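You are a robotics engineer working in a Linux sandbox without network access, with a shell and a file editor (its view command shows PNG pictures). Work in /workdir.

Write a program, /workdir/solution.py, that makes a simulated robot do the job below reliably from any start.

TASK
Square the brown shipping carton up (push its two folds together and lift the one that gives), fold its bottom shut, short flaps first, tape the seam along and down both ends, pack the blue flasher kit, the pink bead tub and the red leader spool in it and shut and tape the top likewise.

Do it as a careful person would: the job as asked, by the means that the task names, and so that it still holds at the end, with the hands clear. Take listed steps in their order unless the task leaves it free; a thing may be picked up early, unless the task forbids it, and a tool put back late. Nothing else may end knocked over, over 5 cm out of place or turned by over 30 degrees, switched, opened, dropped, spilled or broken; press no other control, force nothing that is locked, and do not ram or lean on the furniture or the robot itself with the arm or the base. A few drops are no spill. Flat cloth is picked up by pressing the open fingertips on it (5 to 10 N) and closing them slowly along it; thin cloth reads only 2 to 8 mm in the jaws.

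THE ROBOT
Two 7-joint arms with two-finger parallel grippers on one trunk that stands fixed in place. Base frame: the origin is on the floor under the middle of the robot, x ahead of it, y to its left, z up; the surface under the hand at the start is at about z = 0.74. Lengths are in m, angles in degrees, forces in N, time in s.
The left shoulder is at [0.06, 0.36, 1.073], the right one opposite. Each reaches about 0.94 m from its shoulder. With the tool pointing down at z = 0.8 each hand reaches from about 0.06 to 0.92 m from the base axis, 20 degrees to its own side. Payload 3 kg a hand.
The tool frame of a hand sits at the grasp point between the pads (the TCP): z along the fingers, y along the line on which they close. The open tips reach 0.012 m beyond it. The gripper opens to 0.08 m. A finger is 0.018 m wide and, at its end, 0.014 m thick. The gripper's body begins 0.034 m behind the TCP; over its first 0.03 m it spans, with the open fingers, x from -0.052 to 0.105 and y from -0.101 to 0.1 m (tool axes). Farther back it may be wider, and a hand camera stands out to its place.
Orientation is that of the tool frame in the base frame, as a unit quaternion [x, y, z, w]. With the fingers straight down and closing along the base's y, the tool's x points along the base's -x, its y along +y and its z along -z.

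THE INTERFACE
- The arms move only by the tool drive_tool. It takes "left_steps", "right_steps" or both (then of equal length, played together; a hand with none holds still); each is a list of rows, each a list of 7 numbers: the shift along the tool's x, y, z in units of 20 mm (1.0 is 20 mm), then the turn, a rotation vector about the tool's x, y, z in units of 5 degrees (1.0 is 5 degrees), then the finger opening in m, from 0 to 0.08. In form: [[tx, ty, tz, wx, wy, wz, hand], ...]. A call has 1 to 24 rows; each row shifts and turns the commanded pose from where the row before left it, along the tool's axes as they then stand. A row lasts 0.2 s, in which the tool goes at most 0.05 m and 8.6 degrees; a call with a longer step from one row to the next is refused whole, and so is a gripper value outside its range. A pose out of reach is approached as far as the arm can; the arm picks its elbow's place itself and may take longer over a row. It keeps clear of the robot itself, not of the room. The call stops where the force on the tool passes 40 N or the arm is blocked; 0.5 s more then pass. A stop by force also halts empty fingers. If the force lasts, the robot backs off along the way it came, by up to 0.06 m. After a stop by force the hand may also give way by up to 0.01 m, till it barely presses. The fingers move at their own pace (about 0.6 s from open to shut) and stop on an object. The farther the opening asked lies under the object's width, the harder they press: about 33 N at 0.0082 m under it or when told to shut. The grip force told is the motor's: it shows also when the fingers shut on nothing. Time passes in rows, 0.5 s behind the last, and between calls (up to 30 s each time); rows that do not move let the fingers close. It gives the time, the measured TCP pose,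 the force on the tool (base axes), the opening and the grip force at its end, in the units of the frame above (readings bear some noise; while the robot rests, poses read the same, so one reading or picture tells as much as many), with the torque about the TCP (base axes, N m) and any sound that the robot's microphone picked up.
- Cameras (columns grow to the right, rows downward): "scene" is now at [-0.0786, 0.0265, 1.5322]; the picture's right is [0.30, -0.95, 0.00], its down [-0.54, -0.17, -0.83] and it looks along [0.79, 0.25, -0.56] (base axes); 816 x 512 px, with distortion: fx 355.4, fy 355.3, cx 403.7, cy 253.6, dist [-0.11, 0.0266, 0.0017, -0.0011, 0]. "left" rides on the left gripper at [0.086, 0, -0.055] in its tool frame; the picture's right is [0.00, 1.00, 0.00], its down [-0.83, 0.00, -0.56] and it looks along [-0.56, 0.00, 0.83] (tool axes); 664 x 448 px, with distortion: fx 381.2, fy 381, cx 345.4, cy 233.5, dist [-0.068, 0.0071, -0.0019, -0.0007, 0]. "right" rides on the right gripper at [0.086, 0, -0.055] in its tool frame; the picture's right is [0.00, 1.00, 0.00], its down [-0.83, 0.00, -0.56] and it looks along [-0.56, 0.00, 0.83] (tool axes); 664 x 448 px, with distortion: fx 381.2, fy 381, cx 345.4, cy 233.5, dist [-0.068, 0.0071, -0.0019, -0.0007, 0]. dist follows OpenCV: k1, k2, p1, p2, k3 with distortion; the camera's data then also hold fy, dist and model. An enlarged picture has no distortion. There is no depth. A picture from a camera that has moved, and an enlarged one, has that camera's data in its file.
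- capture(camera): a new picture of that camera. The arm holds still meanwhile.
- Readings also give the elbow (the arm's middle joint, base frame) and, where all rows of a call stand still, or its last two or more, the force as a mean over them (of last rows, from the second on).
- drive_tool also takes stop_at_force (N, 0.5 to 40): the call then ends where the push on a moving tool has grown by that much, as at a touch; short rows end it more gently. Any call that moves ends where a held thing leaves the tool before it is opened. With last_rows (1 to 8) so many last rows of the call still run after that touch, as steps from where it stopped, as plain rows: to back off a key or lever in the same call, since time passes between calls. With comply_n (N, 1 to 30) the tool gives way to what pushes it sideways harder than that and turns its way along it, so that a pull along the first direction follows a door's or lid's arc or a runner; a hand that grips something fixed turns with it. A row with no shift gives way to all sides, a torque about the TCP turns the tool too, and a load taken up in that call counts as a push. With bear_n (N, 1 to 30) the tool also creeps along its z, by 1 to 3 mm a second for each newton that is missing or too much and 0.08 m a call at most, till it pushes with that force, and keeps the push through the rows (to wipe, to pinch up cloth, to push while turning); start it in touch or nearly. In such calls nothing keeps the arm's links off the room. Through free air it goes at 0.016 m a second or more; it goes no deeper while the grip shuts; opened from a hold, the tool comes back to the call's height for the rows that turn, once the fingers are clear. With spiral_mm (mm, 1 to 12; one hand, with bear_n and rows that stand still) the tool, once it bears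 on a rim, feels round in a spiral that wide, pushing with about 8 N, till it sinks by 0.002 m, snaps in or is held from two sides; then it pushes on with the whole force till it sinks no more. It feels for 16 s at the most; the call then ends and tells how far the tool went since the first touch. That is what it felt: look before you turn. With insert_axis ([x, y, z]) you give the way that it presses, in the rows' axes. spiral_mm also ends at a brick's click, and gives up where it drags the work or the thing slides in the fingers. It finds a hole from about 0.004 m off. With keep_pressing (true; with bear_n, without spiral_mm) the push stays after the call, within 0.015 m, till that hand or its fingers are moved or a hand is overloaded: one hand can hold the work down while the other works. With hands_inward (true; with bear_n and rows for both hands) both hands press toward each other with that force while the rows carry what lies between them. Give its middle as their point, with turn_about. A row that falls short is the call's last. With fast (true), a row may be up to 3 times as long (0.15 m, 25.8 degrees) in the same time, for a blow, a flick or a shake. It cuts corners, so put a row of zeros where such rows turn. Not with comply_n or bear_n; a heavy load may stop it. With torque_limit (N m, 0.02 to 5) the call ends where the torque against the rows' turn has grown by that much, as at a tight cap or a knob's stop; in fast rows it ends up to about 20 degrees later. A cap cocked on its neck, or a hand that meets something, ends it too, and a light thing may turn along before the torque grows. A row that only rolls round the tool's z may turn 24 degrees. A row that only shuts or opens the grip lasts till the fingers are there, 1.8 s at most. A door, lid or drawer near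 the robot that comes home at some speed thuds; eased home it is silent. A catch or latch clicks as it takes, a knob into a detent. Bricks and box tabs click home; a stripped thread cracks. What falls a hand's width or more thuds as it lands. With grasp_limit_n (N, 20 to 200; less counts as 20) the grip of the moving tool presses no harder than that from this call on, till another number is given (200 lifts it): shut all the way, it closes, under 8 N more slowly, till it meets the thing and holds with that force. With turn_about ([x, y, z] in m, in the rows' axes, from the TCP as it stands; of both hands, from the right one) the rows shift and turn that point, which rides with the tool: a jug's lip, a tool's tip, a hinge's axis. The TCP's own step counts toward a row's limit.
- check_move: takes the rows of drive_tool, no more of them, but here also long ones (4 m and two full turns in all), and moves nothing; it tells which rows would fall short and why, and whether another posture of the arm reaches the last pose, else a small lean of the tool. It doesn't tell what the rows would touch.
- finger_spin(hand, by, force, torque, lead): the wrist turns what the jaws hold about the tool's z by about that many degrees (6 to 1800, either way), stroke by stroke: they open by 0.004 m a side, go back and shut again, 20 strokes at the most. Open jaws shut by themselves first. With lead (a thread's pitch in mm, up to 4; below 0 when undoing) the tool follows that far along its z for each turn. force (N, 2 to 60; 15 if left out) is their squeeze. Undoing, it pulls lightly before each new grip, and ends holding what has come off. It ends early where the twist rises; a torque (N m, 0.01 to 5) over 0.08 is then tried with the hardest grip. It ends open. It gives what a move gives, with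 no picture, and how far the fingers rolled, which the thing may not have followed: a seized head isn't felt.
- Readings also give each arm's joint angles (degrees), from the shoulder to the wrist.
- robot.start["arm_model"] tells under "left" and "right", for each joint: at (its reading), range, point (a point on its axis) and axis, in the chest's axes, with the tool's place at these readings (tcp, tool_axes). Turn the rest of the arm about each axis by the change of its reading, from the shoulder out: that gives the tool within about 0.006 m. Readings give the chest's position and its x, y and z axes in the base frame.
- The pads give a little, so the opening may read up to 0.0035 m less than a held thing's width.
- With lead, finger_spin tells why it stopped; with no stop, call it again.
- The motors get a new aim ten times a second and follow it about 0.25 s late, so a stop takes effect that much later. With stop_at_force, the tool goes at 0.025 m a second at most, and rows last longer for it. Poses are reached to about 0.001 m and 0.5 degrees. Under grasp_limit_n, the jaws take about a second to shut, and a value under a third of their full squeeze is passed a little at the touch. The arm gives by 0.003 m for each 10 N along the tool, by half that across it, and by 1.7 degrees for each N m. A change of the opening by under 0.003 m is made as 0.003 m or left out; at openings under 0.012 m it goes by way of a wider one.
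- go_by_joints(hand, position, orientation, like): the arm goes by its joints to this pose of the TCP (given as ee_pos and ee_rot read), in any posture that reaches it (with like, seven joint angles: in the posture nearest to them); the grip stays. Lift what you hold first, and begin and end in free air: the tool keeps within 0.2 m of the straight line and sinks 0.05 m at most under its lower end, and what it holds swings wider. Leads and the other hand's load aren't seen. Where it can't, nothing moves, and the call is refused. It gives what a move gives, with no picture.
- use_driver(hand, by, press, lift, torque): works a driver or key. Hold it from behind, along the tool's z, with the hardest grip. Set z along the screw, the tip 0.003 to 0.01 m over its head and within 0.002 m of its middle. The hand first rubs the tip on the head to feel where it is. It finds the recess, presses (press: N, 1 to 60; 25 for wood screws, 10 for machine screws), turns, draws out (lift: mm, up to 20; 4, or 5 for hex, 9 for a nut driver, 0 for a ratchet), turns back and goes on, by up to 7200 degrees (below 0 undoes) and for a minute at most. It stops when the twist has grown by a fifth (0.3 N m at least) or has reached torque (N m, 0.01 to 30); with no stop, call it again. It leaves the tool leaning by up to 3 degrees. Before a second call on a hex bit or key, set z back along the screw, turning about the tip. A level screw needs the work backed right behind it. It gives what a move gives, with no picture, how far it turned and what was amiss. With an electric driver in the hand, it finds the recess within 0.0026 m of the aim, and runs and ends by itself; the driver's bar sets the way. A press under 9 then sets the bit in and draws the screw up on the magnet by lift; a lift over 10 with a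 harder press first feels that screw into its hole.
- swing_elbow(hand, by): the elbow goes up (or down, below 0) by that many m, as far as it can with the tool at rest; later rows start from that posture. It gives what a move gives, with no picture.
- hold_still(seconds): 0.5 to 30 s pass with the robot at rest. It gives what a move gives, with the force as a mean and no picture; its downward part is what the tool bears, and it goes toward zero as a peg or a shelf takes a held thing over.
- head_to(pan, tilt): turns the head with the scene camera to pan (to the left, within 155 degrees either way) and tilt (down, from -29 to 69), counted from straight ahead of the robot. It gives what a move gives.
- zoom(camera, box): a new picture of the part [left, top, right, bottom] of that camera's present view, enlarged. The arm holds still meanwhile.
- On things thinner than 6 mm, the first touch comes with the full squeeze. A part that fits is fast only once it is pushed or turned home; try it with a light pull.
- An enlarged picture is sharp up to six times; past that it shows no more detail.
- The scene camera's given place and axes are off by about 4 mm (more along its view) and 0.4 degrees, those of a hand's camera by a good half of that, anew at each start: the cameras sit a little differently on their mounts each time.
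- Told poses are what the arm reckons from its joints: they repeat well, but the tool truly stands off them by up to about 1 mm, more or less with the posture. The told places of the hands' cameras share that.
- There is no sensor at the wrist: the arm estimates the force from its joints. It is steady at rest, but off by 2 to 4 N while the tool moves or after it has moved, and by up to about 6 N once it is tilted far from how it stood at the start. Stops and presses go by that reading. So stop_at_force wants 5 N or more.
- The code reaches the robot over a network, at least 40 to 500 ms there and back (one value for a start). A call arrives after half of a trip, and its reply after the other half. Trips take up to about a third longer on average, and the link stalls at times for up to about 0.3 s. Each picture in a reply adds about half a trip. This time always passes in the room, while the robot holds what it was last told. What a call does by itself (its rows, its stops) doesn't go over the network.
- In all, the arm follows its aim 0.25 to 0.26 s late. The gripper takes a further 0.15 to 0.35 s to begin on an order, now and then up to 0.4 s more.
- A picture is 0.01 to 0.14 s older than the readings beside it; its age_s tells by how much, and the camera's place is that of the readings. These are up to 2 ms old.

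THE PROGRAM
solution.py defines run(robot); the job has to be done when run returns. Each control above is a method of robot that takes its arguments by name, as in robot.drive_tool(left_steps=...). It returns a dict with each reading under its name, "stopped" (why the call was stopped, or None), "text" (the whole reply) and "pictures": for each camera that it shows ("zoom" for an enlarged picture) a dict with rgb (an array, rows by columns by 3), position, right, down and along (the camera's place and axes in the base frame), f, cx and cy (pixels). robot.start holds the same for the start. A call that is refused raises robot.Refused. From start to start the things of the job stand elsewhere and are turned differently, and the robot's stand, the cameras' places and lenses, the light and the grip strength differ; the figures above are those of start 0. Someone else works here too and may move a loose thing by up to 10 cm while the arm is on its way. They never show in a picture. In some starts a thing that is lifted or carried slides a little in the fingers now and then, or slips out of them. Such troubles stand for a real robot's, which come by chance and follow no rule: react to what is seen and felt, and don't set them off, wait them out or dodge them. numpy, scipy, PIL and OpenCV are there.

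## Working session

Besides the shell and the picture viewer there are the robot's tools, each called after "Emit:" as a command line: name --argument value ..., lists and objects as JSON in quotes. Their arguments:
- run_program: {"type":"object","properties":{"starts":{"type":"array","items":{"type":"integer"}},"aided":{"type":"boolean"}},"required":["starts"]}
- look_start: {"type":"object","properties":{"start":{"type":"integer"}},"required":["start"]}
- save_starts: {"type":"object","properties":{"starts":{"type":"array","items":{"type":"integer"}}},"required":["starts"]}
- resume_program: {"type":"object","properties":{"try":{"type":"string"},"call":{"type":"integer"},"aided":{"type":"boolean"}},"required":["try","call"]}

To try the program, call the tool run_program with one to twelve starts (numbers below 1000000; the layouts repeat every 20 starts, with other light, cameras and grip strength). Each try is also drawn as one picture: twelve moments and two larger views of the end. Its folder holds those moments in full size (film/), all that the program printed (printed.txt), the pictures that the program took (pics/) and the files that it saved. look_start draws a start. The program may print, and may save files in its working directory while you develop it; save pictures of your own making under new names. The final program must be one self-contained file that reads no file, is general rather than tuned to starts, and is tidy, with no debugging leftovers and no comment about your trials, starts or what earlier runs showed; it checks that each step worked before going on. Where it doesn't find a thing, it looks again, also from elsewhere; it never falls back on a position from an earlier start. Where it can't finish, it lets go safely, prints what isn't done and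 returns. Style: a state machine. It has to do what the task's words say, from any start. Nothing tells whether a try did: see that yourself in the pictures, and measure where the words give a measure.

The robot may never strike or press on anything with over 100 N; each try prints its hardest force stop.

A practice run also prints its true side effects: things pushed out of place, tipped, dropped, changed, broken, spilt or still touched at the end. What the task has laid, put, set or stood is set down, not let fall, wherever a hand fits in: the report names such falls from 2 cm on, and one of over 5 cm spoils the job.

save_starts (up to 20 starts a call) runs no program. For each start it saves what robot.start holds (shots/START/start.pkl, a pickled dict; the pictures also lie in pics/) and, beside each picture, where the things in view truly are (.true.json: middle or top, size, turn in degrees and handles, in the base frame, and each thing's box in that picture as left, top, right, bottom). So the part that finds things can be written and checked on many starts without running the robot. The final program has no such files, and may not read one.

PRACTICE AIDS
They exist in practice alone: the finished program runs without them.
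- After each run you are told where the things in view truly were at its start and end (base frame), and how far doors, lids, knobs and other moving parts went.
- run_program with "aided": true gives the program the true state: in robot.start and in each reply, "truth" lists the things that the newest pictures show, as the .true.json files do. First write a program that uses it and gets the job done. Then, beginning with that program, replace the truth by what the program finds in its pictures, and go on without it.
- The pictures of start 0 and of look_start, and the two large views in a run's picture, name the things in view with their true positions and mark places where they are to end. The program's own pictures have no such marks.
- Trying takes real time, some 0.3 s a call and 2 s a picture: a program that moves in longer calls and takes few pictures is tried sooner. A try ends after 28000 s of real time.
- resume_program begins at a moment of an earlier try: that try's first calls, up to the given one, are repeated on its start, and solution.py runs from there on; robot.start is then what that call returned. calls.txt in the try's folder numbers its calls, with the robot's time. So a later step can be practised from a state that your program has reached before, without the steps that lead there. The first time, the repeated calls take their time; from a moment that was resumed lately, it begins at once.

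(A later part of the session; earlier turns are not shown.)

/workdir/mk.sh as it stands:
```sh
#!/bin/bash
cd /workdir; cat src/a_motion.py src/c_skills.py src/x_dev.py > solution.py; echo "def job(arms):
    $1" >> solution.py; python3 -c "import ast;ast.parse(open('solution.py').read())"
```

```bash
cd /workdir; cat src/c_skills.py; cat src/x_dev.py
```

```text
# ---------------------------------------------------------------- handling the carton

def steps(start, end, size):
    """Values from just after start to end, at most size apart."""
    return np.linspace(start, end, math.ceil(abs(end - start) / size) + 1)[1:]


def open_carton(arms, flat):
    """Push the two folds together and lift the right one, then bend the walls past square so that they stay there."""
    u = flat.u

    def left_stop(place, inward, tilt=0.0, z=0.0):
        R = tool(leaning(-u, tilt), u)
        return place(0.128 - 0.018 * (1 - cos(tilt)) - inward, 0, z) - R @ [0.009, 0, 0.012], R, 0.04

    def right_push(along, z):
        R = tool(-Z, -u)
        return flat(along, 0, z) - R @ [-0.009, 0, 0.012], R, 0.04

    def squeeze(angle):
        return np.interp(angle, [8, 25], [0.011, 0.005])

    def lifting(side, angle):
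        if side > 0:
            return left_stop(flat, squeeze(angle), np.clip(angle - 40, 0, 18), np.interp(angle, [25, 40], [0, 0.0015]))
        return right_push(-0.11 - 0.15 * cos(angle) + squeeze(angle), 0.153 * sin(angle) - 0.004)

    def nest(place, angle, press=0.0):
        """The open right hand over the upper right crease: one finger on the side wall, one on the top."""
        tilt = np.interp(angle, [25, 60], [14, 25])
        R = tool(leaning(u, tilt), -flat.w)
        drop = 0.04 * sin(tilt)
        finger = place(-0.112 - 0.15 * cos(angle) + drop * min(sin(tilt) / cos(tilt), cos(angle) / sin(angle)), 0,
                       0.006 + 0.15 * sin(angle) - drop)
        return finger - R @ [0, -0.02, 0.012] - press * (Z * sin(angle) - u * cos(angle)), R, 0.04

    def beside(side, z):
        return left_stop(flat, -0.009, 0, z) if side > 0 else right_push(-0.268, z + 0.001)

    arms.both(beside, [0.13])
    yield "hover"
    arms.both(beside, [0.04])
    arms.both(beside, [0.012, 0.0], step=0.008)
    arms.go(left_stop(flat, 0.011), right_push(-0.249, 0.001), step=0.003)
    yield "squeezed"
    arms.go(right=right_push(-0.249, 0.016), step=0.002)
    arms.both(lifting, [*steps(8, 25, 1.5), *steps(25, 66, 2.5)])
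    yield "lifted"
    arms.go(right=[lifting(-1, a) for a in steps(66, 24, 5)])
    above = nest(flat, 21)
    arms.go(right=[arms.shifted("right", 0.03 * Z - 0.01 * u), (above[0] + 0.07 * Z - 0.006 * u, above[1])])
    yield "rest"
    arms.go(right=[(above[0] - 0.006 * u, above[1]), above], step=0.01)
    yield "nest"
    arms.go(right=[nest(flat, a) for a in steps(21, 60, 3)])
    yield "n60"
    places = [replace(flat, at=flat(-d)) for d in steps(0, 0.1, 0.012)]
    arms.go([left_stop(p, 0.002, 18, 0.0015) for p in places], [nest(p, 60) for p in places])
    yield "shifted"
    place = places[-1]
    angles = steps(60, 84, 3)
    arms.go([left_stop(place, 0, np.interp(a, [60, 80], [18, 33]), 0.0015) for a in angles], [nest(place, a) for a in angles])
    yield "n84"
    arms.go(right=nest(place, 84, 0.002))
    yield "pressed"
    arms.go(left=[arms.shifted("left", 0.02 * u + 0.04 * Z), (place(0.3, 0, 0.25), tool(-Z, u))])
    yield "left gone"
    arms.go(right=[nest(place, a, np.interp(a, [120, 134], [0.002, 0.001])) for a in steps(84, 134, 3)])
    yield "n134"
    arms.wait(5)
    arms.go(right=[nest(place, a, -0.003) for a in steps(134, 90, 4)])
    arms.go(right=[arms.shifted("right", 0.01 * Z - 0.012 * u), arms.shifted("right", 0.1 * Z - 0.03 * u)])
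    yield "free"


def pinch(side, middle, u, half, tilt, lean):
    """Shut fingers on an end wall, tipped toward it by tilt; lean turns the hand about the line between the hands."""
    w, out = np.cross(u, Z), side * u
    R = tool(leaning(w, lean) * cos(tilt) - out * sin(tilt), -w * cos(lean) - Z * sin(lean))
    return tip_on(R, middle + half * out, out) - 0.014 * sin(tilt) * leaning(w, lean), R, 0.0


def take_between_hands(arms, middle, u, tilt, lean):
    arms.both(lambda s, z: pinch(s, middle + z * Z, u, 0.16, tilt, lean), [0.08])
    arms.both(lambda s, _: pinch(s, middle, u, 0.128, tilt, lean), [0])
    arms.both(lambda s, _: pinch(s, middle, u, OUT_L - 0.0025, tilt, lean), [0], step=0.004)


def let_go_between_hands(arms, middle, u, tilt, lean):
    arms.both(lambda s, _: pinch(s, middle, u, 0.128, tilt, lean), [0], step=0.005)
    arms.both(lambda s, _: pinch(s, middle + 0.08 * Z, u, 0.17, tilt, lean), [0])


def tip_over(arms, grip, edge, end, turn, lean):
    """Tip the carton by a quarter turn over one of its lower edges, which glides to end meanwhile."""
    swing = wrap(azimuth(end.u) - azimuth(edge.u))

    def carried(k, lift):
        Q = rot(Z, swing * k)
        return edge.at + (end.at - edge.at) * k + lift * Z + Q @ rot(edge.u, turn * k) @ (grip - edge.at), Q @ edge.u

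    take_between_hands(arms, grip, edge.u, 65, lean)
    yield "pinched"
    arms.both(lambda s, k: pinch(s, *carried(k, min(0.003, 0.03 * k)), OUT_L - 0.0025, 65, lean - turn * k), steps(0, 1, 0.03))
    yield "tipped"
    arms.both(lambda s, _: pinch(s, *carried(1, 0), OUT_L - 0.0025, 65, lean - turn), [0], step=0.002)
    let_go_between_hands(arms, *carried(1, 0), 65, lean - turn)


def slide_between_hands(arms, box, end):
    """Turn and slide the carton, bottom up and shut."""
    swing = wrap(azimuth(end.u) - azimuth(box.u))
    take_between_hands(arms, box(z=0.162), box.u, 22, 0)
    yield "pinched"
    arms.both(lambda s, k: pinch(s, box(z=0.163) + (end.at - box.at) * k, rot(Z, swing * k) @ box.u, OUT_L - 0.0025, 22, 0),
              steps(0, 1, 0.05))
    yield "slid"
    let_go_between_hands(arms, end(z=0.163), end.u, 22, 0)


def slide_by_flap(arms, box, end, hinge):
    """Turn and slide the carton by its upright far long flap."""
    def hold(place, z, opening):
        return place(0, HALF_W, hinge + 0.0625 + z), tool(-Z, -place.u), opening

    swing = wrap(azimuth(end.u) - azimuth(box.u))
    arms.go(right=[hold(box, 0.07, 0.06), hold(box, 0, 0.06)])
    arms.grip("right", 0.0, grasp_limit_n=20)
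    arms.wait(0.7)
    yield "held"
    arms.go(right=[hold(Place(box.at + (end.at - box.at) * k, rot(Z, swing * k) @ box.u), 0.001, 0.0) for k in steps(0, 1, 0.05)])
    arms.grip("right", 0.04)
    arms.go(right=hold(end, 0.07, 0.04))


def flap_push(crease, out, angle, radius, tilt, camera, clear=0.0):
    """Shut fingers on the outside of a flap that stands at angle (inward from upright) on its crease."""
    R = tool(leaning(-out, tilt), camera)
    normal = out * cos(angle) + Z * sin(angle)
    point = crease + radius * (Z * cos(angle) - out * sin(angle)) + (BOARD / 2 + clear) * normal
    return tip_on(R, point, normal), R, 0.0


def fold_short_flaps(arms, box, hinge):
    """Fold both short flaps in together, and well past level, so that they spring back less."""
    def push(side, angle, clear=0.0):
        return flap_push(box(side * HALF_L, -0.006 * side, hinge - SHORT_DROP), side * box.u, angle,
                         np.interp(angle, [60, 90, 115], [0.06, 0.042, 0.034]), np.interp(angle, [60, 90, 115], [45, 55, 45]),
                         -box.w, clear)

    arms.both(lambda s, _: (push(s, 0, 0.03)[0] + 0.07 * Z, *push(s, 0)[1:]), [0])
    yield "hover"
    arms.both(lambda s, _: push(s, 0, 0.012), [0])
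    arms.both(push, [0, *steps(0, 60, 4)])
    yield "s60"
    arms.both(push, steps(60, 122, 4))
    yield "s122"
    arms.wait(10)
    arms.both(lambda s, a: push(s, a, 0.003), steps(122, 50, 6))
    arms.go(arms.shifted("left", 0.09 * Z + 0.05 * box.u), arms.shifted("right", 0.09 * Z - 0.05 * box.u))


def long_flap_push(box, hinge, far, angle, along, tilt, clear=0.0):
    out = box.w if far else -box.w
    return flap_push(box(along, 0, hinge) + HALF_W * out, out, angle, 0.063, tilt, np.sign(along) * box.u, clear)


def fold_far_flap(arms, box, hinge, start):
    """The left hand holds both short flaps down until the right one has brought the far long flap over them."""
    def holder(z, w=0.003):
        R = tool(leaning(box.w, 20), box.w)
        return box(0, w, hinge + z) - R @ [-0.009, 0, 0.012], R, 0.08

    def push(angle, clear=0.0):
        return long_flap_push(box, hinge, True, angle, -0.09, np.interp(angle, [44, 90], [50, 25]), clear)

    arms.go(left=[holder(0.2), holder(0.11)])
    yield "hover"
    arms.go(left=holder(0.04))
    arms.go(left=holder(-0.0075), step=0.006)
    yield "held"
    outside = push(start, 0.012)
    arms.go(right=[(outside[0] + 0.1 * Z + 0.05 * box.w, outside[1], 0.0), outside])
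    arms.go(right=[push(a) for a in steps(start - 4, 44, 4)])
    yield "a44"
    arms.go(left=holder(0.008), step=0.005)
    arms.go(left=[holder(0.033, -0.002), holder(0.11, -0.05)])
    yield "holder gone"
    arms.go(right=[push(a) for a in steps(44, 88, 4)])
    yield "a88"
    arms.go(right=[push(a, 0.003) for a in steps(88, 36, 6)])
    arms.go(right=arms.shifted("right", 0.08 * Z + 0.04 * box.w))


def fold_near_flap(arms, box, hinge, start):
    """The right hand presses the far long flap down, which holds the carton, while the left one folds the near flap."""
    def push(side, angle, clear=0.0):
        return long_flap_push(box, hinge, side < 0, angle, 0.065 * side, 20, clear)

    arms.both(lambda s, _: (push(s, start if s > 0 else 38, 0.012)[0] + 0.08 * Z, *push(s, 0)[1:]), [0])
    yield "hover"
    arms.go(push(1, start, 0.012), push(-1, 38, 0.004))
    arms.go(right=[*(push(-1, a) for a in steps(38, 90, 5)), push(-1, 90, -0.008)])
    yield "pressed"
    arms.go(left=[*(push(1, a) for a in steps(start - 4, 90, 4)), push(1, 90, -0.004)])
    yield "b90"
    arms.wait(10)
    arms.both(lambda s, a: push(s, a, 0.003), steps(90, 36, 6))
    arms.go(arms.shifted("left", 0.1 * Z - 0.04 * box.w), arms.shifted("right", 0.1 * Z + 0.04 * box.w))


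def long_flap_hand(box, side):
    """Axes and outward direction for working both long flaps at once: the left hand has the near one."""
    return tool(leaning(-side * box.u, 20), side * box.u), -side * box.w


def spread_long_flaps(arms, box, hinge):
    """Bend both long flaps outward, so that a hand fits into the carton."""
    def push(side, angle, clear=0.0):
        R, out = long_flap_hand(box, side)
        normal = -out * cos(angle) + Z * sin(angle)
        point = box(0.025 * side, 0, hinge) + out * HALF_W + 0.06 * (Z * cos(angle) + out * sin(angle))
        return tip_on(R, point + (BOARD / 2 + clear) * normal, normal), R, 0.0

    arms.both(lambda s, _: (push(s, 0, 0.008)[0] + 0.07 * Z, *push(s, 0)[1:]), [0])
    yield "hover"
    arms.both(lambda s, _: push(s, 0, 0.008), [0])
    arms.both(push, steps(-4, 40, 4))
    yield "o40"
    arms.both(push, steps(40, 92, 4))
    yield "o92"
    arms.wait(4)
    arms.both(lambda s, a: push(s, a, 0.003), steps(92, 30, 6))
    arms.go(arms.shifted("left", 0.1 * Z), arms.shifted("right", 0.1 * Z))


def raise_long_flaps(arms, box, hinge):
    """Push the spread long flaps back by their edges, until they stay about upright."""
    def push(side, angle, clear=0.0):
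        R, out = long_flap_hand(box, side)
        edge = box(0.025 * side, 0, hinge) + out * (HALF_W + FLAP * sin(angle)) + Z * FLAP * cos(angle)
        return edge + out * (0.016 + clear) - 0.014 * Z - 0.012 * R[:, 2], R, 0.0

    arms.both(lambda s, _: (push(s, 65, 0.008)[0] + 0.1 * Z, *push(s, 0)[1:]), [0])
    yield "hover"
    arms.both(lambda s, _: push(s, 65, 0.008), [0])
    arms.both(push, steps(65, -30, 4))
    yield "i30"
    arms.both(lambda s, a: push(s, a, 0.004), steps(-30, 25, 6))
    arms.go(arms.shifted("left", 0.08 * Z), arms.shifted("right", 0.08 * Z))


# ---------------------------------------------------------------- taping

def gun_axes(gun):
    return rot(Z, azimuth(gun.u))


def gun_grasp(gun, z=0.0):
    return gun(z=GUN_HEIGHT + z) + gun_axes(gun) @ GUN_GRIP, tool(-Z, -gun.u)


def take_gun(arms, gun):
    arms.go(right=(*gun_grasp(gun, 0.12), 0.055))
    yield "hover"
    arms.go(right=gun_grasp(gun))
    arms.grip("right", 0.0, grasp_limit_n=200)
    arms.wait(0.7)
    arms.go(right=gun_grasp(gun, 0.24), step=0.03)
    yield "lifted"


def put_gun_back(arms, gun):
    arms.go(right=[gun_grasp(gun, 0.24), gun_grasp(gun, 0.02)], step=0.03, turn=6)
    arms.go(right=gun_grasp(gun), step=0.005)
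    arms.grip("right", 0.05)
    arms.go(right=gun_grasp(gun, 0.15))


def tape_seam(arms, box, hinge):
    """Roll the tape up one end wall, along the seam and down the other end wall, and cut it there."""
    top = hinge + BOARD / 2
    t, length = -box.u, 2 * OUT_L
    start = box(OUT_L, 0, top)
    in_hand = DOWN @ (GUN_ROLLER - GUN_GRIP)

    def gun(along, z, lean, aside=0.0):
        """The roller's middle from the seam's start; lean tips the handle back."""
        R = tool(-box.w, Z * cos(lean) - t * sin(lean))
        return start + along * t + z * Z + aside * box.w - R @ in_hand, R, 0.0

    def roller():
        p, R = arms.pose("right")
        return np.array([t, box.w, Z]) @ (p + R @ in_hand - start)

    def on_both_flaps(z, opening):
        return box(-0.03, 0, top + 0.012 + z), tool(-Z, t), opening

    def on_near_flap(z):
        R = tool(leaning(box.w, 28), -box.w)
        return box(0, -0.06, top + z) - R @ [0.009, 0, 0.012], R, 0.0

    arms.go(left=[on_both_flaps(0.2, 0.06), on_both_flaps(0.11, 0.06)])
    yield "hover"
    arms.go(left=on_both_flaps(0.06, 0.06))
    arms.go(left=on_both_flaps(0.02, 0.06), step=0.008)
    arms.go(left=[on_both_flaps(0.008, 0.035), on_both_flaps(-0.012, 0.035)], step=0.003)
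    yield "held"
    arms.go(right=[gun(0.01, 0.25 - top, 0, 0.17), gun(-0.04, 0.03, 4, 0.03), gun(-0.035, -0.045, 4)], step=0.03, turn=6)
    arms.go(right=gun(-0.0075, -0.045, 4), step=0.004)
    yield "wall %s" % roller()
    arms.go(right=[gun(-0.0075, -0.004, 4), gun(-0.011, 0.003, 4), gun(-0.009, 0.011, 4), gun(-0.002, 0.0145, 4),
                   gun(0.008, 0.014, 4), gun(0.008, 0.009, 4), gun(0.03, 0.009, 0)], step=0.005)
    yield "top %s" % roller()
    p, R = arms.aim["left"]
    arms.go(left=[(p + 0.045 * Z, R), (p + 0.06 * Z - 0.09 * box.w, R), on_near_flap(0.04), on_near_flap(0.008)])
    arms.go(left=on_near_flap(-0.005), step=0.003)
    yield "side"
    arms.go(right=[gun(0.12, 0.009, -10), gun(length - 0.01, 0.0085, -47)], step=0.008)
    yield "end %s" % roller()
    arms.go(right=[*(gun(length + 0.009 * sin(a), 0.009 * cos(a), -49) for a in steps(-20, 90, 22)), gun(length + 0.008, -0.05, -49)],
            step=0.004)
    yield "down %s" % roller()
    for lean in (-42, -38, -34, -30):
        arms.go(right=gun(length + 0.008, -0.05, lean), turn=2)
        yield "cut %d %s" % (lean, arms.sounds)
        if "snap" in arms.sounds:
            break
    arms.sounds.clear()
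    arms.go(right=gun(length + 0.045, -0.04, -35), step=0.01)
    arms.go(on_near_flap(0.14), gun(length + 0.03, 0.05, -20, 0.05), step=0.03, turn=6)


# ---------------------------------------------------------------- packing

PACK_TILT = 25


def item_grasp(at, height, toward, offset, z=0.0):
    """The left hand on a thing, tipped toward its camera's side so that the camera clears the carton's rim."""
    R = tool(leaning(toward, PACK_TILT), toward)
    return at + offset * toward + (height - 0.017 + z) * Z - 0.012 * R[:, 2], R


def pack_item(arms, box, at, toward, height, size, offset, slot, base):
    arms.go(left=(*item_grasp(at, height, toward, offset, 0.24), 0.08))
    arms.go(left=item_grasp(at, height, toward, offset, 0.09))
    yield "hover"
    arms.go(left=item_grasp(at, height, toward, offset), step=0.025)
    arms.grip("left", 0.0, grasp_limit_n=20)
    arms.wait(0.7)
    yield "gripped %.4f" % arms.width("left")
    arms.go(left=item_grasp(at, height, toward, offset, 0.24), step=0.03)
    side = box.w if slot > 0 else -box.w
    inside = lambda z: item_grasp(box(0, slot, base), height, side, offset, z)
    arms.go(left=[inside(0.24 - base), inside(0.18 - base)], step=0.03)
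    yield "over"
    arms.go(left=inside(0.07), step=0.015)
    yield "in"
    touched = arms.go(left=inside(-0.002), step=0.005, stop_at_force=7)
    yield "down %s %s" % (touched, arms.pose("left")[0] - inside(0)[0])
    arms.grip("left", min(0.08, size + 0.016))
    arms.go(left=inside(0.24 - base), step=0.02)


# ---------------------------------------------------------------- development only
import pickle, json
np.set_printoptions(precision=4, suppress=True, linewidth=200)
CARTON = 'brown shipping carton'


class DevArms(Arms):
    def __init__(self, robot):
        self.n = 0; self.truth = {t['name']: t for t in robot.start.get('truth', [])}; self.fresh = set(self.truth)
        super().__init__(robot)

    def call(self, name, **kw):
        k = len(getattr(self, 'sounds', []))
        r = super().call(name, **kw)
        self.n += 1
        if r.get('truth'):
            self.fresh = {t['name'] for t in r['truth']}
            self.truth.update({t['name']: t for t in r['truth']})
        odd = [s for s in self.sounds[k:] if s not in ('rip', 'snap')]
        if odd: log('  heard', self.n, odd)
        if r.get('stopped') or 'out of reach' in r['text']:
            log('  stop', self.n, r.get('stopped'), [l for l in r['text'].split('\n') if 'out of reach' in l])
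        return r

    def brief(self):
        s = []
        for n in sorted(self.fresh):
            t = self.truth[n]
            if 'now' in t and (abs(t['now']) > 2.5) and n[22:] not in ('back wall', 'right wall'):
                s.append(''.join(w[0] for w in n.split()[3:]) + '=%.0f' % t['now'])
            elif n == CARTON:
                s.append('C%s y%.0f t%.0f' % (t['centre'], t['yaw'], t['tilt']))
        return ' '.join(s)


LOG = open('log.txt', 'w')


def log(*a, loud=False):
    print(*a, file=LOG, flush=True)
    if loud: print(*a)


def play(arms, name, gen):
    log('--', name, 'from call', arms.n, 't', arms.reading['t'])
    for tag in gen or ():
        log(f'[{arms.n}] {tag}: L{arms.force("left").round(0)} R{arms.force("right").round(0)}', arms.brief())


def look(arms, mid, tag):
    x = max(mid[0], 0.45)
    arms.both(lambda s, _: (np.array([x, mid[1] + 0.29 * s, 1.15]), tool(leaning(-s * Y, 10), s * Y), 0.08), [0])
    for h in HANDS: arms.straighten(h)
    pics, seen = {}, set()
    for cam in ('left', 'right', 'scene'):
        r = arms.call('capture', camera=cam) if cam != 'scene' else arms.call('zoom', camera='scene', box=[222, 110, 594, 343])
        pics[cam] = next(iter(r['pictures'].values())); seen |= arms.fresh
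    arms.fresh = seen
    pickle.dump((tag, pics, {n: arms.truth[n] for n in seen}), open('look_%03d_%s.pkl' % (arms.n, tag), 'wb'))
    log(f'[{arms.n}] look {tag}', arms.brief(), arms.reading['left_joint angles'], arms.reading['right_joint angles'])


def true_carton(arms, lying=False, near=Y):
    T = {n[22:]: t for n, t in arms.truth.items() if n.startswith(CARTON) and n in arms.fresh}
    c = lambda n: np.array(T[n]['centre'])
    skew = T['left wall']['now'] if 'left wall' in T else T['right wall']['now']
    u = -heading(T['']['yaw']) if lying else unit((c('left wall') - c('right wall')) * [1, 1, 0])
    if u @ near < 0: u = -u
    at = c('') if lying else (c('left wall') + c('right wall')) / 2
    return Place(spot(*at[:2]), u, skew)


def true_thing(arms, name):
    t = arms.truth[name]
    return Place(spot(*t['centre'][:2]), heading(t['yaw']))


ITEMS = {'blue flasher kit': (0.03, 0.05), 'pink bead tub': (0.034, 0.052), 'red leader spool': (0.032, 0.056)}


def pipeline(arms, first, last, edge=None, cy=None):
    todo = lambda k: first <= k <= last
    G = 'red tape gun'
    if todo(0):
        arms.call('head_to', pan=0, tilt=50)
        look(arms, spot(0.5, -0.05), 'flat')
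        flat = true_carton(arms, True)
        edge = min((0.245, 0.295, 0.345, 0.395), key=lambda e: abs(e + 0.23 - np.mean([arms.truth[n]['centre'][0] for n in (G, 'pink bead tub', 'blue flasher kit', 'red leader spool')]) + 0.005))
        cy = arms.truth[G]['centre'][1] + 0.27
        log('edge', edge, 'cy', cy)
        play(arms, 'open', open_carton(arms, flat))
    work = Place(spot(max(edge + 0.12, 0.45), cy), Y)
    tape = Place(spot(edge + 0.14, cy + 0.01), heading(np.interp(edge + 0.14, [0.385, 0.45, 0.535], [63, 48, 28])))
    def see(tag, **kw):
        look(arms, work.at, tag); return true_carton(arms, **kw)
    if todo(1):
        b = see('lying', lying=True)
        play(arms, 'stand', tip_over(arms, b(-0.135 * cos(b.skew) / sin(b.skew), -0.035, 0.135), replace(b, at=b(0, 0.1255)), replace(work, at=work(0, -OUT_W)), 90, 10))
    def shut(k, up, start):
        H = HINGE[up]
        if todo(k): play(arms, 'short', fold_short_flaps(arms, see(up + '_open'), H))
        if todo(k + 1): play(arms, 'yaw', slide_by_flap(arms, see(up + '_short'), tape, H))
        if todo(k + 2): play(arms, 'far', fold_far_flap(arms, see(up + '_yawed'), H, start))
        if todo(k + 3): play(arms, 'near', fold_near_flap(arms, see(up + '_far'), H, start))
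        if todo(k + 4):
            b = see(up + '_roof'); gun = true_thing(arms, G)
            play(arms, 'gun', take_gun(arms, gun)); play(arms, 'tape', tape_seam(arms, b, H)); play(arms, 'back', put_gun_back(arms, gun))
    shut(2, 'bottom', 0)
    if todo(7):
        play(arms, 'slide', slide_between_hands(arms, see('bottom_taped'), work))
    xb = max(edge + 0.05, 0.40)
    if todo(8):
        b = see('bottom_back')
        play(arms, 'lay', tip_over(arms, b(0, 0.055, 0.16), replace(b, at=b(0, -OUT_W)), Place(spot(xb + 0.179, cy), Y), -90, -78))
    if todo(9):
        b = see('lying_shut', lying=True)
        play(arms, 'upright', tip_over(arms, b(0, 0.033, 0.135), replace(b, at=b(0, -0.0533)), replace(work, at=work(0, OUT_W)), -90, -70))
    if todo(10): play(arms, 'spread', spread_long_flaps(arms, see('top_empty'), HINGE['top']))
    for k, (name, slot, base, offset) in enumerate((('blue flasher kit', -0.002, 0.007, 0.014), ('pink bead tub', -0.03, 0.037, 0), ('red leader spool', 0.03, 0.037, 0))):
        if todo(11 + k):
            b = see('top_pack%d' % k); it = true_thing(arms, name)
            toward = -X if k else it.u * np.sign(it.u @ heading(200))
            play(arms, name, pack_item(arms, b, it.at, toward, *ITEMS[name], offset, slot, base))
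    if todo(14): play(arms, 'raise', raise_long_flaps(arms, see('top_packed'), HINGE['top']))
    shut(15, 'top', -20)
    look(arms, work.at, 'end')


def run(robot):
    arms = DevArms(robot)
    try:
        job(arms)
    except Trouble as e:
        log('TROUBLE', e, arms.n, arms.reading['left_joint angles'], arms.reading['right_joint angles'], arms.brief(), loud=True)
        arms.call('capture', camera='scene')
```

```bash
cd /workdir; cat dev/c3.py; grep -n "def squeeze" -A14 dev/base.py; cat dev/cam.py; cat dev/mont.py; cat dev/lay.py
```

```text
import sys; sys.path.insert(0,'/workdir/dev')
from col import *
exec(open('/workdir/src/a_motion.py').read()); exec(open('/workdir/src/c_skills.py').read())
TABLE=0
box=Place(np.zeros(3),Y)
H=0.1038
for fl in (-40,-50):
  pl=plates(H,(0,0,fl,fl))
  for nm,h,s,off,slot,base in (('kit',0.03,0.05,0.014,-0.002,0.007),('tub',0.034,0.052,0,-0.03,0.037),('spool',0.032,0.056,0,0.03,0.037)):
    side=box.w if slot>0 else -box.w
    for z in (0,0.03,0.06):
        print(fl,nm,z,check(*item_grasp(box(0,slot,base),h,side,off,z),0.07,pl,0.007))
def push(side, angle, clear=0.0):
    R, out = long_flap_hand(box, side)
    normal = -out * cos(angle) + Z * sin(angle)
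    point = box(0.025 * side, 0, H+0.001) + out * HALF_W + 0.06 * (Z * cos(angle) + out * sin(angle))
    return tip_on(R, point + (BOARD / 2 + clear) * normal, normal), R, 0.0
for a in (0,20,40,60,75,92):
    print(a,check(*push(1,a,0.008*(a==0)),plates(H,(0,0,-a,-a)),0.01),'|',hh(push(1,a,0.008*(a==0)),push(-1,a,0.008*(a==0))))
print(pinch(1,np.zeros(3),Y,0.1115,65,10)[0], squeeze(np.zeros(3),Y,1,10,0.1115)[0])
228:def squeeze(C, u, side, a, half, t=65):
229-    w = np.cross(u, Z)
230-    n = u*side
231-    R = toolx(-n*sin(t)+(-Z*cos(a)+w*sin(a))*cos(t), -w*cos(a)-Z*sin(a))
232-    tip = np.array([0, -0.014*np.sign(R[:, 1]@n), 0.012])
233-    return C+n*half-R@tip, R, 0.0
234-
235-
236-def standing(g):
237-    """centre on the table, u (along the front wall), w, theta"""
238-    c = g.thing('brown shipping carton'); b = g.thing('brown shipping carton back wall')
239-    u = -rot(Z, c['yaw'])@X
240-    C = (np.array(c['centre'])+np.array(b['centre']))/2
241-    C[2] = TABLE
242-    return C, u, np.cross(u, Z), 180-b['now']
import pickle,sys,json
sys.path.insert(0,'/workdir/dev')
from base import *
class View:
    def __init__(s,pic):
        s.rgb=pic['rgb']; s.p=np.array(pic['position'],float); s.R=np.array([pic['right'],pic['down'],pic['along']],float)
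        s.K=np.array([[pic['f'],0,pic['cx']],[0,pic.get('fy',pic['f']),pic['cy']],[0,0,1.0]]); s.d=np.array(pic.get('dist',[0]*5),float)
    def project(s,P):
        Q=(np.asarray(P,float)-s.p)@s.R.T
        x,y=Q[...,0]/Q[...,2],Q[...,1]/Q[...,2]; r=x*x+y*y; k1,k2,p1,p2,k3=s.d
        return np.stack([s.K[0,0]*(x*k+2*p1*x*y+p2*(r+2*x*x))+s.K[0,2],s.K[1,1]*(y*k+p1*(r+2*y*y)+2*p2*x*y)+s.K[1,2]],-1)
    def plan(s,z,x0,x1,y0,y1,px):
        x,y=np.meshgrid(np.arange(x1,x0,-px),np.arange(y1,y0,-px),indexing='ij')
        m=s.project(np.stack([x,y,np.full_like(x,z)],-1)).astype(np.float32)
        return cv2.remap(s.rgb,m[...,0],m[...,1],cv2.INTER_LINEAR)
def load(png):
    j=json.load(open(png[:-4]+'.json')); j['rgb']=cv2.imread(png)[:,:,::-1].copy(); return View(j)
import sys,cv2,numpy as np
out=sys.argv[1]; cols=int(sys.argv[2]); fs=sys.argv[3:]
ims=[cv2.imread(f) for f in fs]
h=max(i.shape[0] for i in ims); w=max(i.shape[1] for i in ims)
t=[]
for f,i in zip(fs,ims):
    a=np.zeros((h,w,3),np.uint8); a[:i.shape[0],:i.shape[1]]=i
    cv2.putText(a,f.split('/')[-1],(5,22),0,0.7,(0,255,255),2); t.append(a)
while len(t)%cols: t.append(np.zeros((h,w,3),np.uint8))
m=np.vstack([np.hstack(t[k:k+cols]) for k in range(0,len(t),cols)])
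s=min(1,1400/m.shape[1],1000/m.shape[0])
cv2.imwrite(out,cv2.resize(m,None,fx=s,fy=s,interpolation=cv2.INTER_AREA))
import json,glob,sys
sys.path.insert(0,'/workdir/dev')
from base import *
def things(s):
    d={}
    for f in sorted(glob.glob(f'/workdir/shots/{s}/pics/*.true.json')):
        for t in json.load(open(f))['things']: d[t['name']]=t
    return d
if __name__=='__main__':
  for s in range(20):
    d=things(s); f=lambda n:('(%.2f,%.2f)%4.0f'%(*d[n]['centre'][:2],d[n]['yaw']) if n in d else '      ?         ')
    print(s,'C',f('brown shipping carton'),d['brown shipping carton']['size'] if 'brown shipping carton' in d else '','kit',f('blue flasher kit'),'tub',f('pink bead tub')[:11],'spool',f('red leader spool')[:11],'gun',f('red tape gun'),'leaf',f('carton leaflet'))
```

```bash
cd /workdir; cat dev/k5.py; cat dev/col.py; cat dev/edge.py; cat shots/0/pics/*scene*.true.json | head -120
```

```text
from kin import *
from multiprocessing import Pool
ARM={'left':LA,'right':RA}
def seed(h,p,R):
    a=az((p-0.2*R[:,2])[:2]-SHOULDER[h])
    return [SIDE[h]*a,10,0,110,0,60,SIDE[h]*(a-split(h,p,R)[2])]
def margin(h,ps,ds=(0,),n=3,verbose=False):
    A=ARM[h]; best=-1
    for d in ds:
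        q0=np.array(seed(h,ps[0][0],ps[0][1]),float); q0[0]-=d; q0[2]+=d
        q,e,an,_=A.ik(ps[0][0],ps[0][1],np.clip(q0,A.rng[:,0],A.rng[:,1]),it=50)
        o=A.follow(ps,q,verbose,n=n)
        m=min(min(x[3],x[0][3]-30) for x in o) if max(x[1] for x in o)<0.002 and max(x[2] for x in o)<1 else -1
        best=max(best,m)
    return best
def gp(P,t,ph,gam):
    p,R,_=gunpose(P,-Z,t,ph)
    return p,R@rot(Y,-gam)
def path(C,t,H,gam,lean0=4,lean1=-48):
    E0=C-0.1135*t+H*Z; E1=C+0.1135*t+H*Z
    return [gp(E0-0.03*t+0.03*Z,t,lean0,gam),gp(E0-0.02*t-0.045*Z,t,lean0,gam),gp(E0+0.012*Z,t,lean0,gam),gp(C+(H+0.012)*Z,t,-10,gam),gp(E1+0.012*Z,t,lean1,gam),gp(E1+0.012*t-0.05*Z,t,lean1,gam),gp(E1+0.04*t-0.04*Z,t,-35,gam)]
def f(a):
    gam,cx,cy,z=a
    return min(margin('right',path(np.array([cx,cy,TABLE]),rot(Z,z)@X,H,gam),n=2) for H in (0.179,0.107))
if __name__=='__main__':
  print(gp(np.zeros(3),-X,0,25)[1][:,2])
  with Pool(2) as P:
    zs=(195,210,225,240,255,270)
    for gam in (0,25):
      for cx in (0.40,0.45,0.52):
        print('gam',gam,'cx',cx,' | '.join('cy %.2f '%cy+' '.join('%3d'%m for m in P.map(f,[(gam,cx,cy,z) for z in zs])) for cy in (-0.12,-0.06,0.0)))
from base import *
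def _box(lo,hi,s=0.004):
    ax=[np.linspace(a,b,max(2,int((b-a)/s)+1)) for a,b in zip(lo,hi)]
    P=np.stack(np.meshgrid(*ax,indexing='ij'),-1).reshape(-1,3)
    return P[(np.isclose(P,lo)|np.isclose(P,hi)).any(1)]
def hand(gap=0):
    g=gap/2
    f=np.vstack([_box([-0.009,g,-0.006],[0.009,g+0.014,0.012],0.003),_box([-0.0105,g+0.003,-0.034],[0.0105,g+0.026,-0.018]),_box([-0.01,g,-0.018],[0.01,g+0.019,-0.006])])
    cam=_box([-0.016,-0.021,-0.009],[0.016,0.021,0.009])@np.array([[0.826,0,0.563],[0,1,0],[-0.563,0,0.826]])+[0.093,0,-0.068]
    a=np.linspace(0,6.28,40)
    l7=np.array([[0.046*math.cos(t),0.046*math.sin(t),z] for t in a for z in np.linspace(-0.11,-0.26,20)])
    return dict(finger=np.vstack([f,f*[1,-1,1]]),body=np.vstack([_box([-0.02,-0.102,-0.06],[0.02,0.102,-0.034]),_box([-0.032,-0.102,-0.11],[0.032,0.102,-0.06],0.006)]),
        black=_box([-0.053,-0.02,-0.082],[-0.03,0.02,-0.046]),cam=np.vstack([cam,_box([0.03,-0.015,-0.11],[0.09,0.015,-0.085])]),l7=l7)
def sd(P,c,R,h):
    q=np.abs((P-c)@R)-h
    return (np.linalg.norm(np.maximum(q,0),axis=1)+np.minimum(q.max(1),0)).min()
def plates(H,ang):
    """Carton frame: x=w (away), y=u (left); H = height of the upper crease; ang=(left,right,near,far) inward flap angles."""
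    out={}
    for name,n,half,ln,dz,a in (('L',Y,0.1117,0.075,-0.003,ang[0]),('R',-Y,0.1117,0.075,-0.003,ang[1]),('N',-X,0.0767,0.11,0.001,ang[2]),('F',X,0.0767,0.11,0.001,ang[3])):
        t=np.cross(Z,n)
        out['w'+name]=(n*half+Z*(H+dz)/2,np.column_stack([n,t,Z]),np.array([0.0018,ln,(H+dz)/2]))
        e=Z*cos(a)-n*sin(a)
        out['f'+name]=(n*half+Z*(H+dz)+e*0.0375,np.column_stack([np.cross(t,e),t,e]),np.array([0.0018,ln-0.003,0.0375]))
    out['table']=(-Z*0.05,np.eye(3),np.array([1,1,0.05]))
    return out
def check(p,R,gap,pl,lim=0.012):
    s=[]
    for k,P in hand(gap).items():
        W=P@R.T+p
        for n,b in pl.items():
            d=sd(W,*b)
            if d<lim: s.append('%s-%s %.0f'%(k,n,d*1000))
    return ', '.join(s)
from scipy.spatial import cKDTree
def hh(A,B,lim=0.03):
    s=[]
    for k,P in hand(A[2]).items():
        T=cKDTree(P@A[1].T+A[0])
        for n,Q in hand(B[2]).items():
            d=T.query(Q@B[1].T+B[0])[0].min()
            if d<lim: s.append('%s/%s %.0f'%(k,n,d*1000))
    return ', '.join(s)
from cam import *
from lay import things
for s in range(20):
    S=pickle.load(open(f'/workdir/shots/{s}/start.pkl','rb')); v=View(S['pictures']['scene'])
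    im=v.plan(TABLE,0.1,0.7,-0.4,0.3,0.002).astype(float)
    g=(im[...,1]>im[...,0]*1.06)&(im[...,1]>im[...,2]*1.02)&(im.sum(-1)>60)
    g=cv2.morphologyEx(g.astype(np.uint8),cv2.MORPH_OPEN,np.ones((5,5),np.uint8))
    n,l,st,_=cv2.connectedComponentsWithStats(g); g=l==1+np.argmax(st[1:,4])
    c=np.where(g.any(0))[0]; x=0.7-0.002*(g.shape[0]-1-np.argmax(g[::-1],0))[c]; y=0.3-0.002*c
    k=np.ones(len(x),bool)
    for _ in range(6):
        p=np.polyfit(y[k],x[k],1); r=x-np.polyval(p,y); k=r<max(0.003,np.percentile(r,60))
    a=-math.degrees(math.atan(p[0])); Q=rot(Z,-a)
    d=things(s); f=lambda n:('(%.2f,%.2f)%4.0f'%(*(Q@(np.array(d[n]['centre'])-[p[1],0,0]))[:2],d[n]['yaw']-a) if n in d else '      ?         ')
    print(s,'edge %.3f %.0f'%(p[1],a),'C',f('brown shipping carton'),'tub',f('pink bead tub')[:11],'gun',f('red tape gun'),'leaf',f('carton leaflet'))
print(S['pictures']['scene'].keys())
{"time_s": 0.0, "things": [{"name": "brown shipping carton", "centre": [0.587, -0.047, 0.742], "size": [0.22, 0.101, 0.004], "yaw": -85.0, "tilt": 0, "foot_top_z": [0.74, 0.743]}, {"name": "blue flasher kit", "centre": [0.748, 0.19, 0.755], "size": [0.12, 0.05, 0.03], "yaw": 27.0, "tilt": 0, "foot_top_z": [0.74, 0.77], "box": [422, 292, 447, 326]}, {"name": "brown shipping carton inside", "top": [0.543, -0.051, 0.818], "size": [0.208, 0.138], "yaw": -85.0}, {"name": "pink bead tub", "centre": [0.622, 0.13, 0.757], "size": [0.052, 0.052, 0.034], "yaw": -90.0, "tilt": 0, "foot_top_z": [0.74, 0.774], "box": [435, 330, 454, 351]}, {"name": "red leader spool", "centre": [0.499, 0.186, 0.756], "size": [0.056, 0.056, 0.032], "yaw": -101.0, "tilt": 0, "foot_top_z": [0.74, 0.772], "box": [403, 358, 424, 383]}, {"name": "brown shipping carton back wall", "centre": [0.6, -0.196, 0.751],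 "moves": "turns", "axis": [-1.0, -0.09, 0.0], "pivot": [0.61, -0.306, 0.749], "now": 178.0, "shut_open": [90.0, 0.0], "box": [518, 351, 610, 401]}, {"name": "brown shipping carton back bottom flap", "centre": [0.512, -0.204, 0.751], "handles": [[0.485, -0.242, 0.751]], "moves": "turns", "axis": [0.09, -1.0, 0.0], "pivot": [0.55, -0.201, 0.751], "now": 0.0, "shut_open": [90.0, 0.0], "box": [520, 381, 615, 429]}, {"name": "brown shipping carton back top flap", "centre": [0.689, -0.189, 0.751], "handles": [[0.718, -0.186, 0.751]], "moves": "turns", "axis": [-0.09, 1.0, 0.0], "pivot": [0.651, -0.192, 0.751], "now": 0.0, "shut_open": [90.0, 0.0], "box": [518, 332, 599, 368]}, {"name": "brown shipping carton front bottom flap", "centre": [0.499, -0.055, 0.742], "handles": [[0.466, -0.022, 0.742]], "moves": "turns", "axis": [-0.09, 1.0, 0.0], "pivot": [0.537, -0.051, 0.742], "now": 0.0, "shut_open": [90.0, 0.0], "box": [460, 385, 550, 419]}, {"name": "brown shipping carton left wall", "centre": [0.584, -0.012, 0.748], "moves": "turns", "axis": [-1.0, -0.09, 0.0], "pivot": [0.591, -0.087, 0.749], "now": 2.0, "shut_open": [90.0, 0.0], "box": [462, 346, 521, 384]}, {"name": "brown shipping carton left bottom flap", "centre": [0.5, -0.019, 0.748], "handles": [[0.472, -0.046, 0.749]], "moves": "turns", "axis": [0.09, -1.0, 0.03], "pivot": [0.538, -0.016, 0.748], "now": 0.0, "shut_open": [90.0, 0.0], "box": [461, 374, 521, 410]}, {"name": "brown shipping carton front top flap", "centre": [0.676, -0.039, 0.742], "handles": [[0.706, -0.037, 0.742]], "moves": "turns", "axis": [0.09, -1.0, 0.0], "pivot": [0.638, -0.043, 0.742], "now": 0.0, "shut_open": [90.0, 0.0], "box": [466, 336, 521, 355]}, {"name": "brown shipping carton left top flap", "centre": [0.669, -0.005, 0.748], "handles":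 [[0.699, -0.002, 0.748]], "moves": "turns", "axis": [-0.09, 1.0, -0.03], "pivot": [0.631, -0.008, 0.748], "now": 0.0, "shut_open": [90.0, 0.0], "box": [466, 328, 518, 355]}, {"name": "red tape gun", "centre": [0.625, -0.404, 0.769], "size": [0.307, 0.125, 0.058], "yaw": 8.0, "tilt": 0, "foot_top_z": [0.74, 0.798], "handles": [[0.534, -0.434, 0.769]], "box": [608, 331, 683, 443]}, {"name": "carton leaflet", "centre": [0.955, -0.16, 0.873], "size": [0.42, 0.193, 0.265], "yaw": -99.0, "tilt": 0, "foot_top_z": [0.74, 1.005], "box": [480, 205, 619, 332]}]}
```

```bash
cd /workdir; sed -i 's/out) - 0.014 \* sin(tilt) \* leaning(w, lean), R, 0.0/out) + 0.014 * sin(tilt) * leaning(w, lean), R, 0.0/' src/c_skills.py; python3 dev/c3.py | tail -1; ./mk.sh 'pipeline(arms,0,19)'
```

```text
[ 0.0013  0.1283 -0.0075] [ 0.0013  0.1283 -0.0075]
```

Emit:
run_program --starts '[0]' --aided true

```text
start 0: the program ran to its end; ended at 40 s after 18 calls; force stops 1, the hardest at 40 N; side effects: order box right is still touched; order box back is still touched; order box left is still touched; picture: runs/047_start0/film.png
truly, at the start (base frame, m): brown shipping carton middle [0.587, -0.047, 0.742], turned -85.0 degrees; blue flasher kit middle [0.748, 0.19, 0.755], turned 27.0 degrees; brown shipping carton inside top [0.543, -0.051, 0.818], turned -85.0 degrees; pink bead tub middle [0.622, 0.13, 0.757], turned -90.0 degrees; red leader spool middle [0.499, 0.186, 0.756], turned -101.0 degrees; brown shipping carton back wall middle [0.6, -0.196, 0.751], turned to 178.0 degrees (shut 90.0, open 0.0); brown shipping carton back bottom flap middle [0.512, -0.204, 0.751], turned to 0.0 degrees (shut 90.0, open 0.0); brown shipping carton back top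 flap middle [0.689, -0.189, 0.751], turned to 0.0 degrees (shut 90.0, open 0.0); brown shipping carton front bottom flap middle [0.499, -0.055, 0.742], turned to 0.0 degrees (shut 90.0, open 0.0); brown shipping carton left wall middle [0.584, -0.012, 0.748], turned to 2.0 degrees (shut 90.0, open 0.0); brown shipping carton left bottom flap middle [0.5, -0.019, 0.748], turned to 0.0 degrees (shut 90.0, open 0.0); brown shipping carton front top flap middle [0.676, -0.039, 0.742], turned to 0.0 degrees (shut 90.0, open 0.0); brown shipping carton left top flap middle [0.669, -0.005, 0.748], turned to 0.0 degrees (shut 90.0, open 0.0); red tape gun middle [0.625, -0.404, 0.769], turned 8.0 degrees; carton leaflet middle [0.955, -0.16, 0.873], turned -99.0 degrees
truly, at the end (base frame, m): brown shipping carton middle [0.588, -0.064, 0.743], turned -85.0 degrees; blue flasher kit middle [0.748, 0.19, 0.755], turned 27.0 degrees; brown shipping carton inside top [0.544, -0.069, 0.82], turned -85.0 degrees; pink bead tub middle [0.622, 0.13, 0.757], turned -90.0 degrees; red leader spool middle [0.499, 0.186, 0.756], turned -101.0 degrees; brown shipping carton right wall middle [0.602, -0.212, 0.809], turned to 61.3 degrees (shut 90.0, open 0.0); brown shipping carton left wall middle [0.581, 0.011, 0.812], turned to 61.3 degrees (shut 90.0, open 0.0); brown shipping carton back wall middle [0.595, -0.137, 0.878], turned to 118.7 degrees (shut 90.0, open 0.0); brown shipping carton left top flap middle [0.666, 0.018, 0.812], turned to -0.0 degrees (shut 90.0, open 0.0); brown shipping carton right bottom flap middle [0.517, -0.219, 0.808], turned to -0.0 degrees (shut 90.0, open 0.0); brown shipping carton left bottom flap middle [0.497, 0.003, 0.812], turned to 0.0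 degrees (shut 90.0, open 0.0); brown shipping carton back top flap middle [0.683, -0.129, 0.878], turned to 0.0 degrees (shut 90.0, open 0.0); brown shipping carton back bottom flap middle [0.507, -0.145, 0.878], turned to 0.0 degrees (shut 90.0, open 0.0); brown shipping carton front top flap middle [0.677, -0.056, 0.743], turned to 0.0 degrees (shut 90.0, open 0.0); brown shipping carton front bottom flap middle [0.5, -0.072, 0.743], turned to 0.2 degrees (shut 90.0, open 0.0); red tape gun middle [0.625, -0.405, 0.769], turned 7.0 degrees
truly, parts that move: brown shipping carton back wall turns from 90 (shut) to 0 (open) degrees: 178 at the start, 107.6 to 178 on the way, 118.7 at the end; brown shipping carton back bottom flap turns from 90 (shut) to 0 (open) degrees: 0 at the start, 0 to 0 on the way, 0 at the end; brown shipping carton back top flap turns from 90 (shut) to 0 (open) degrees: 0 at the start, 0 to 0 on the way, 0 at the end; brown shipping carton front bottom flap turns from 90 (shut) to 0 (open) degrees: 0 at the start, 0 to 0.2 on the way, 0.2 at the end; brown shipping carton left wall turns from 90 (shut) to 0 (open) degrees: 2 at the start, 2 to 72.4 on the way, 61.3 at the end; brown shipping carton left bottom flap turns from 90 (shut) to 0 (open) degrees: 0 at the start, 0 to 0 on the way, 0 at the end; brown shipping carton front top flap turns from 90 (shut) to 0 (open) degrees: 0 at the start, 0 to 0.1 on the way, 0 at the end; brown shipping carton left top flap turns from 90 (shut) to 0 (open) degrees: 0 at the start, 0 to 0 on the way, -0 at the end
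TROUBLE stopped in row 3 (left hand): the force on the tool passed its limit at 40 N (the readings are from after the stop); the commanded pose is now the measured one 17 [4.5, 41.4, 23.0, 120.1, 3.4, 12.8, -66.9] [21.7, 19.6, -13.6, 124.0, 44.8, 44.6, -30.9] C[0.588, -0.064, 0.743] y-85 t1 lw=61
```

```bash
cd /workdir; cat runs/047_start0/log.txt; cat runs/047_start0/calls.txt | cut -c1-150; ls runs/047_start0/film; cat dev/sq.py
```

```text
[5] look flat C[0.587, -0.047, 0.742] y-85 t0 [13.6, -19.9, -1.8, 128.8, 9.6, 69.3, -81.4] [15.5, -22.3, -14.9, 129.9, 4.8, 71.4, -89.8]
edge 0.395 cy -0.134
-- open from call 5 t 4.7
[6] hover: L[-0.  1.  1.] R[-0.  1. -2.] C[0.587, -0.047, 0.742] y-85 t0
[9] squeezed: L[-2. 24.  6.] R[  2. -23.  -0.] C[0.587, -0.048, 0.742] y-85 t0
[12] lifted: L[-0.  7.  0.] R[-1. -2. -1.] C[0.587, -0.056, 0.742] y-85 t0 lw=72
[14] rest: L[ 1.  2. -0.] R[-0. -2. -1.] C[0.587, -0.053, 0.742] y-85 t0 lw=23
[15] nest: L[ 1.  7. -0.] R[ 0. -7.  4.] C[0.587, -0.049, 0.743] y-85 t1 lw=20
[16] n60: L[ 1.  8. -3.] R[-1. -7.  9.] C[0.588, -0.051, 0.743] y-85 t1 lw=63
  stop 17 stopped in row 3 (left hand): the force on the tool passed its limit at 40 N (the readings are from after the stop); the commanded pose is now the measured one []
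TROUBLE stopped in row 3 (left hand): the force on the tool passed its limit at 40 N (the readings are from after the stop); the commanded pose is now the measured one 17 [4.5, 41.4, 23.0, 120.1, 3.4, 12.8, -66.9] [21.7, 19.6, -13.6, 124.0, 44.8, 44.6, -30.9] C[0.588, -0.064, 0.743] y-85 t1 lw=61
1 1.5 s head_to
2 4.7 s drive_tool
3 5.3 s capture
4 5.8 s capture
5 6.3 s zoom
6 9.3 s drive_tool
7 10.7 s drive_tool
8 12.9 s drive_tool
9 15.2 s drive_tool
10 17.7 s drive_tool
11 23.5 s drive_tool
12 25.4 s drive_tool
13 28.2 s drive_tool
14 31.7 s drive_tool
15 34.4 s drive_tool
16 38.0 s drive_tool
17 39.5 s drive_tool
18 39.8 s capture
00_0s.png
01_5s.png
02_5s.png
03_11s.png
04_18s.png
05_24s.png
06_24s.png
07_32s.png
08_38s.png
09_40s.png
10_40s.png
11_40s.png

def square1(g):
    c = g.thing('brown shipping carton')
    O = np.array([*c['centre'][:2], TABLE]); u = -rot(Z, c['yaw'])@X; w = np.cross(u, Z)
    g.call('head_to', pan=-6, tilt=48)
    RR = toolx(-Z, -u)
    tip = np.array([-0.009,0,0.012]); heel=np.array([0.009,0,0.012])
    def L(a, z, t=0):
        R = toolx(-Z*cos(t)-u*sin(t), u)
        return (O + (a+0.018)*u + z*Z - R@heel, R, 0.04)
    def R(a, z): return (O + a*u + z*Z - RR@tip, RR, 0.04)
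    def st(tag, pic=False):
        g.show(tag,pic)
        print('     L', np.array([u,w,Z])@(g.pose('left')[0]+g.pose('left')[1]@tip-O), 'R', np.array([u,w,Z])@(g.pose('right')[0]+g.pose('right')[1]@tip-O))
    g.go(left=[L(0.119,0.15),L(0.119,0.01)], right=[R(-0.272,0.15),R(-0.272,0.01)])
    g.go(left=L(0.119,0.000), right=R(-0.272,0.001),step=0.004)
    g.go(left=L(0.107,0.0),right=R(-0.257,0.001), step=0.003); st('sq',True)
    def arc(a):
        e=min(a/45,1)*0.003
        return R(-0.257 + (0.15+e)*(-cos(a))+0.15*cos(2), 0.001+(0.15+e)*sin(a)-0.15*sin(2))
    def left(a):
        return L(0.107,0,np.clip(a-40,0,18))
    a0=2
    for a in (12,25,40,55,68):
        bs=np.linspace(a0,a,7)[1:]
        g.go(right=[arc(b) for b in bs], left=[left(b) for b in bs]); a0=a
        st(f'arc{a}', a in (25,68))
    g.go(right=[arc(b) for b in np.linspace(68,32,8)[1:]])
    st('back')
    g.rel('right', -0.01*u+0.06*Z)
    st('released')
    return O,u,w

def nest(O,u,w,th,press,push=0,t=30,gap=0.03):
    zt=-Z*cos(t)+u*sin(t); R=tool(zt,u); m=R[:,1]
    top=0.0015+0.15*sin(th)+0.002
    P=O-0.11*u+0.0015*Z
    s=-u*cos(th)+Z*sin(th); n=-u*sin(th)-Z*cos(th)
    zl=top-gap*sin(t)
    k=(zl-0.0015-0.002*n[2])/sin(th)
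    Lw=P+k*s+0.002*n
    return (Lw-0.012*zt+m*gap/2-press*s-push*n,R,gap)

def run(robot):
    g = Rig(robot)
    O,u,w=square1(g)
    th=g.thing('brown shipping carton left wall')['now']
    c=g.thing('brown shipping carton'); O=np.array([*c['centre'][:2], TABLE])
    p,R,_=nest(O,u,w,th,0,-0.02)
    g.go(right=[(p+0.05*Z-0.01*u,R,0.03),(p+0.012*Z-0.01*u,R)])
    g.show('pre',True)
    g.go(right=[nest(O,u,w,b,-0.002) for b in np.linspace(th,68,8)])
    g.show('n68')
    g.go(right=nest(O,u,w,68,0.004)); g.show('press',True)
    g.rel('left',0.12*Z+0.08*u); g.show('left gone')
    for tgt in (90,105,115,125):
        g.go(right=[nest(O,u,w,b,0.004) for b in np.linspace(th if tgt>90 else 68,tgt,8)[1:]])
        g.show(f'n{tgt}')
        g.go(right=[nest(O,u,w,b,-0.004) for b in np.linspace(tgt,tgt-35,8)])
        g.show('rel',tgt==125)
        th=tgt-35
```

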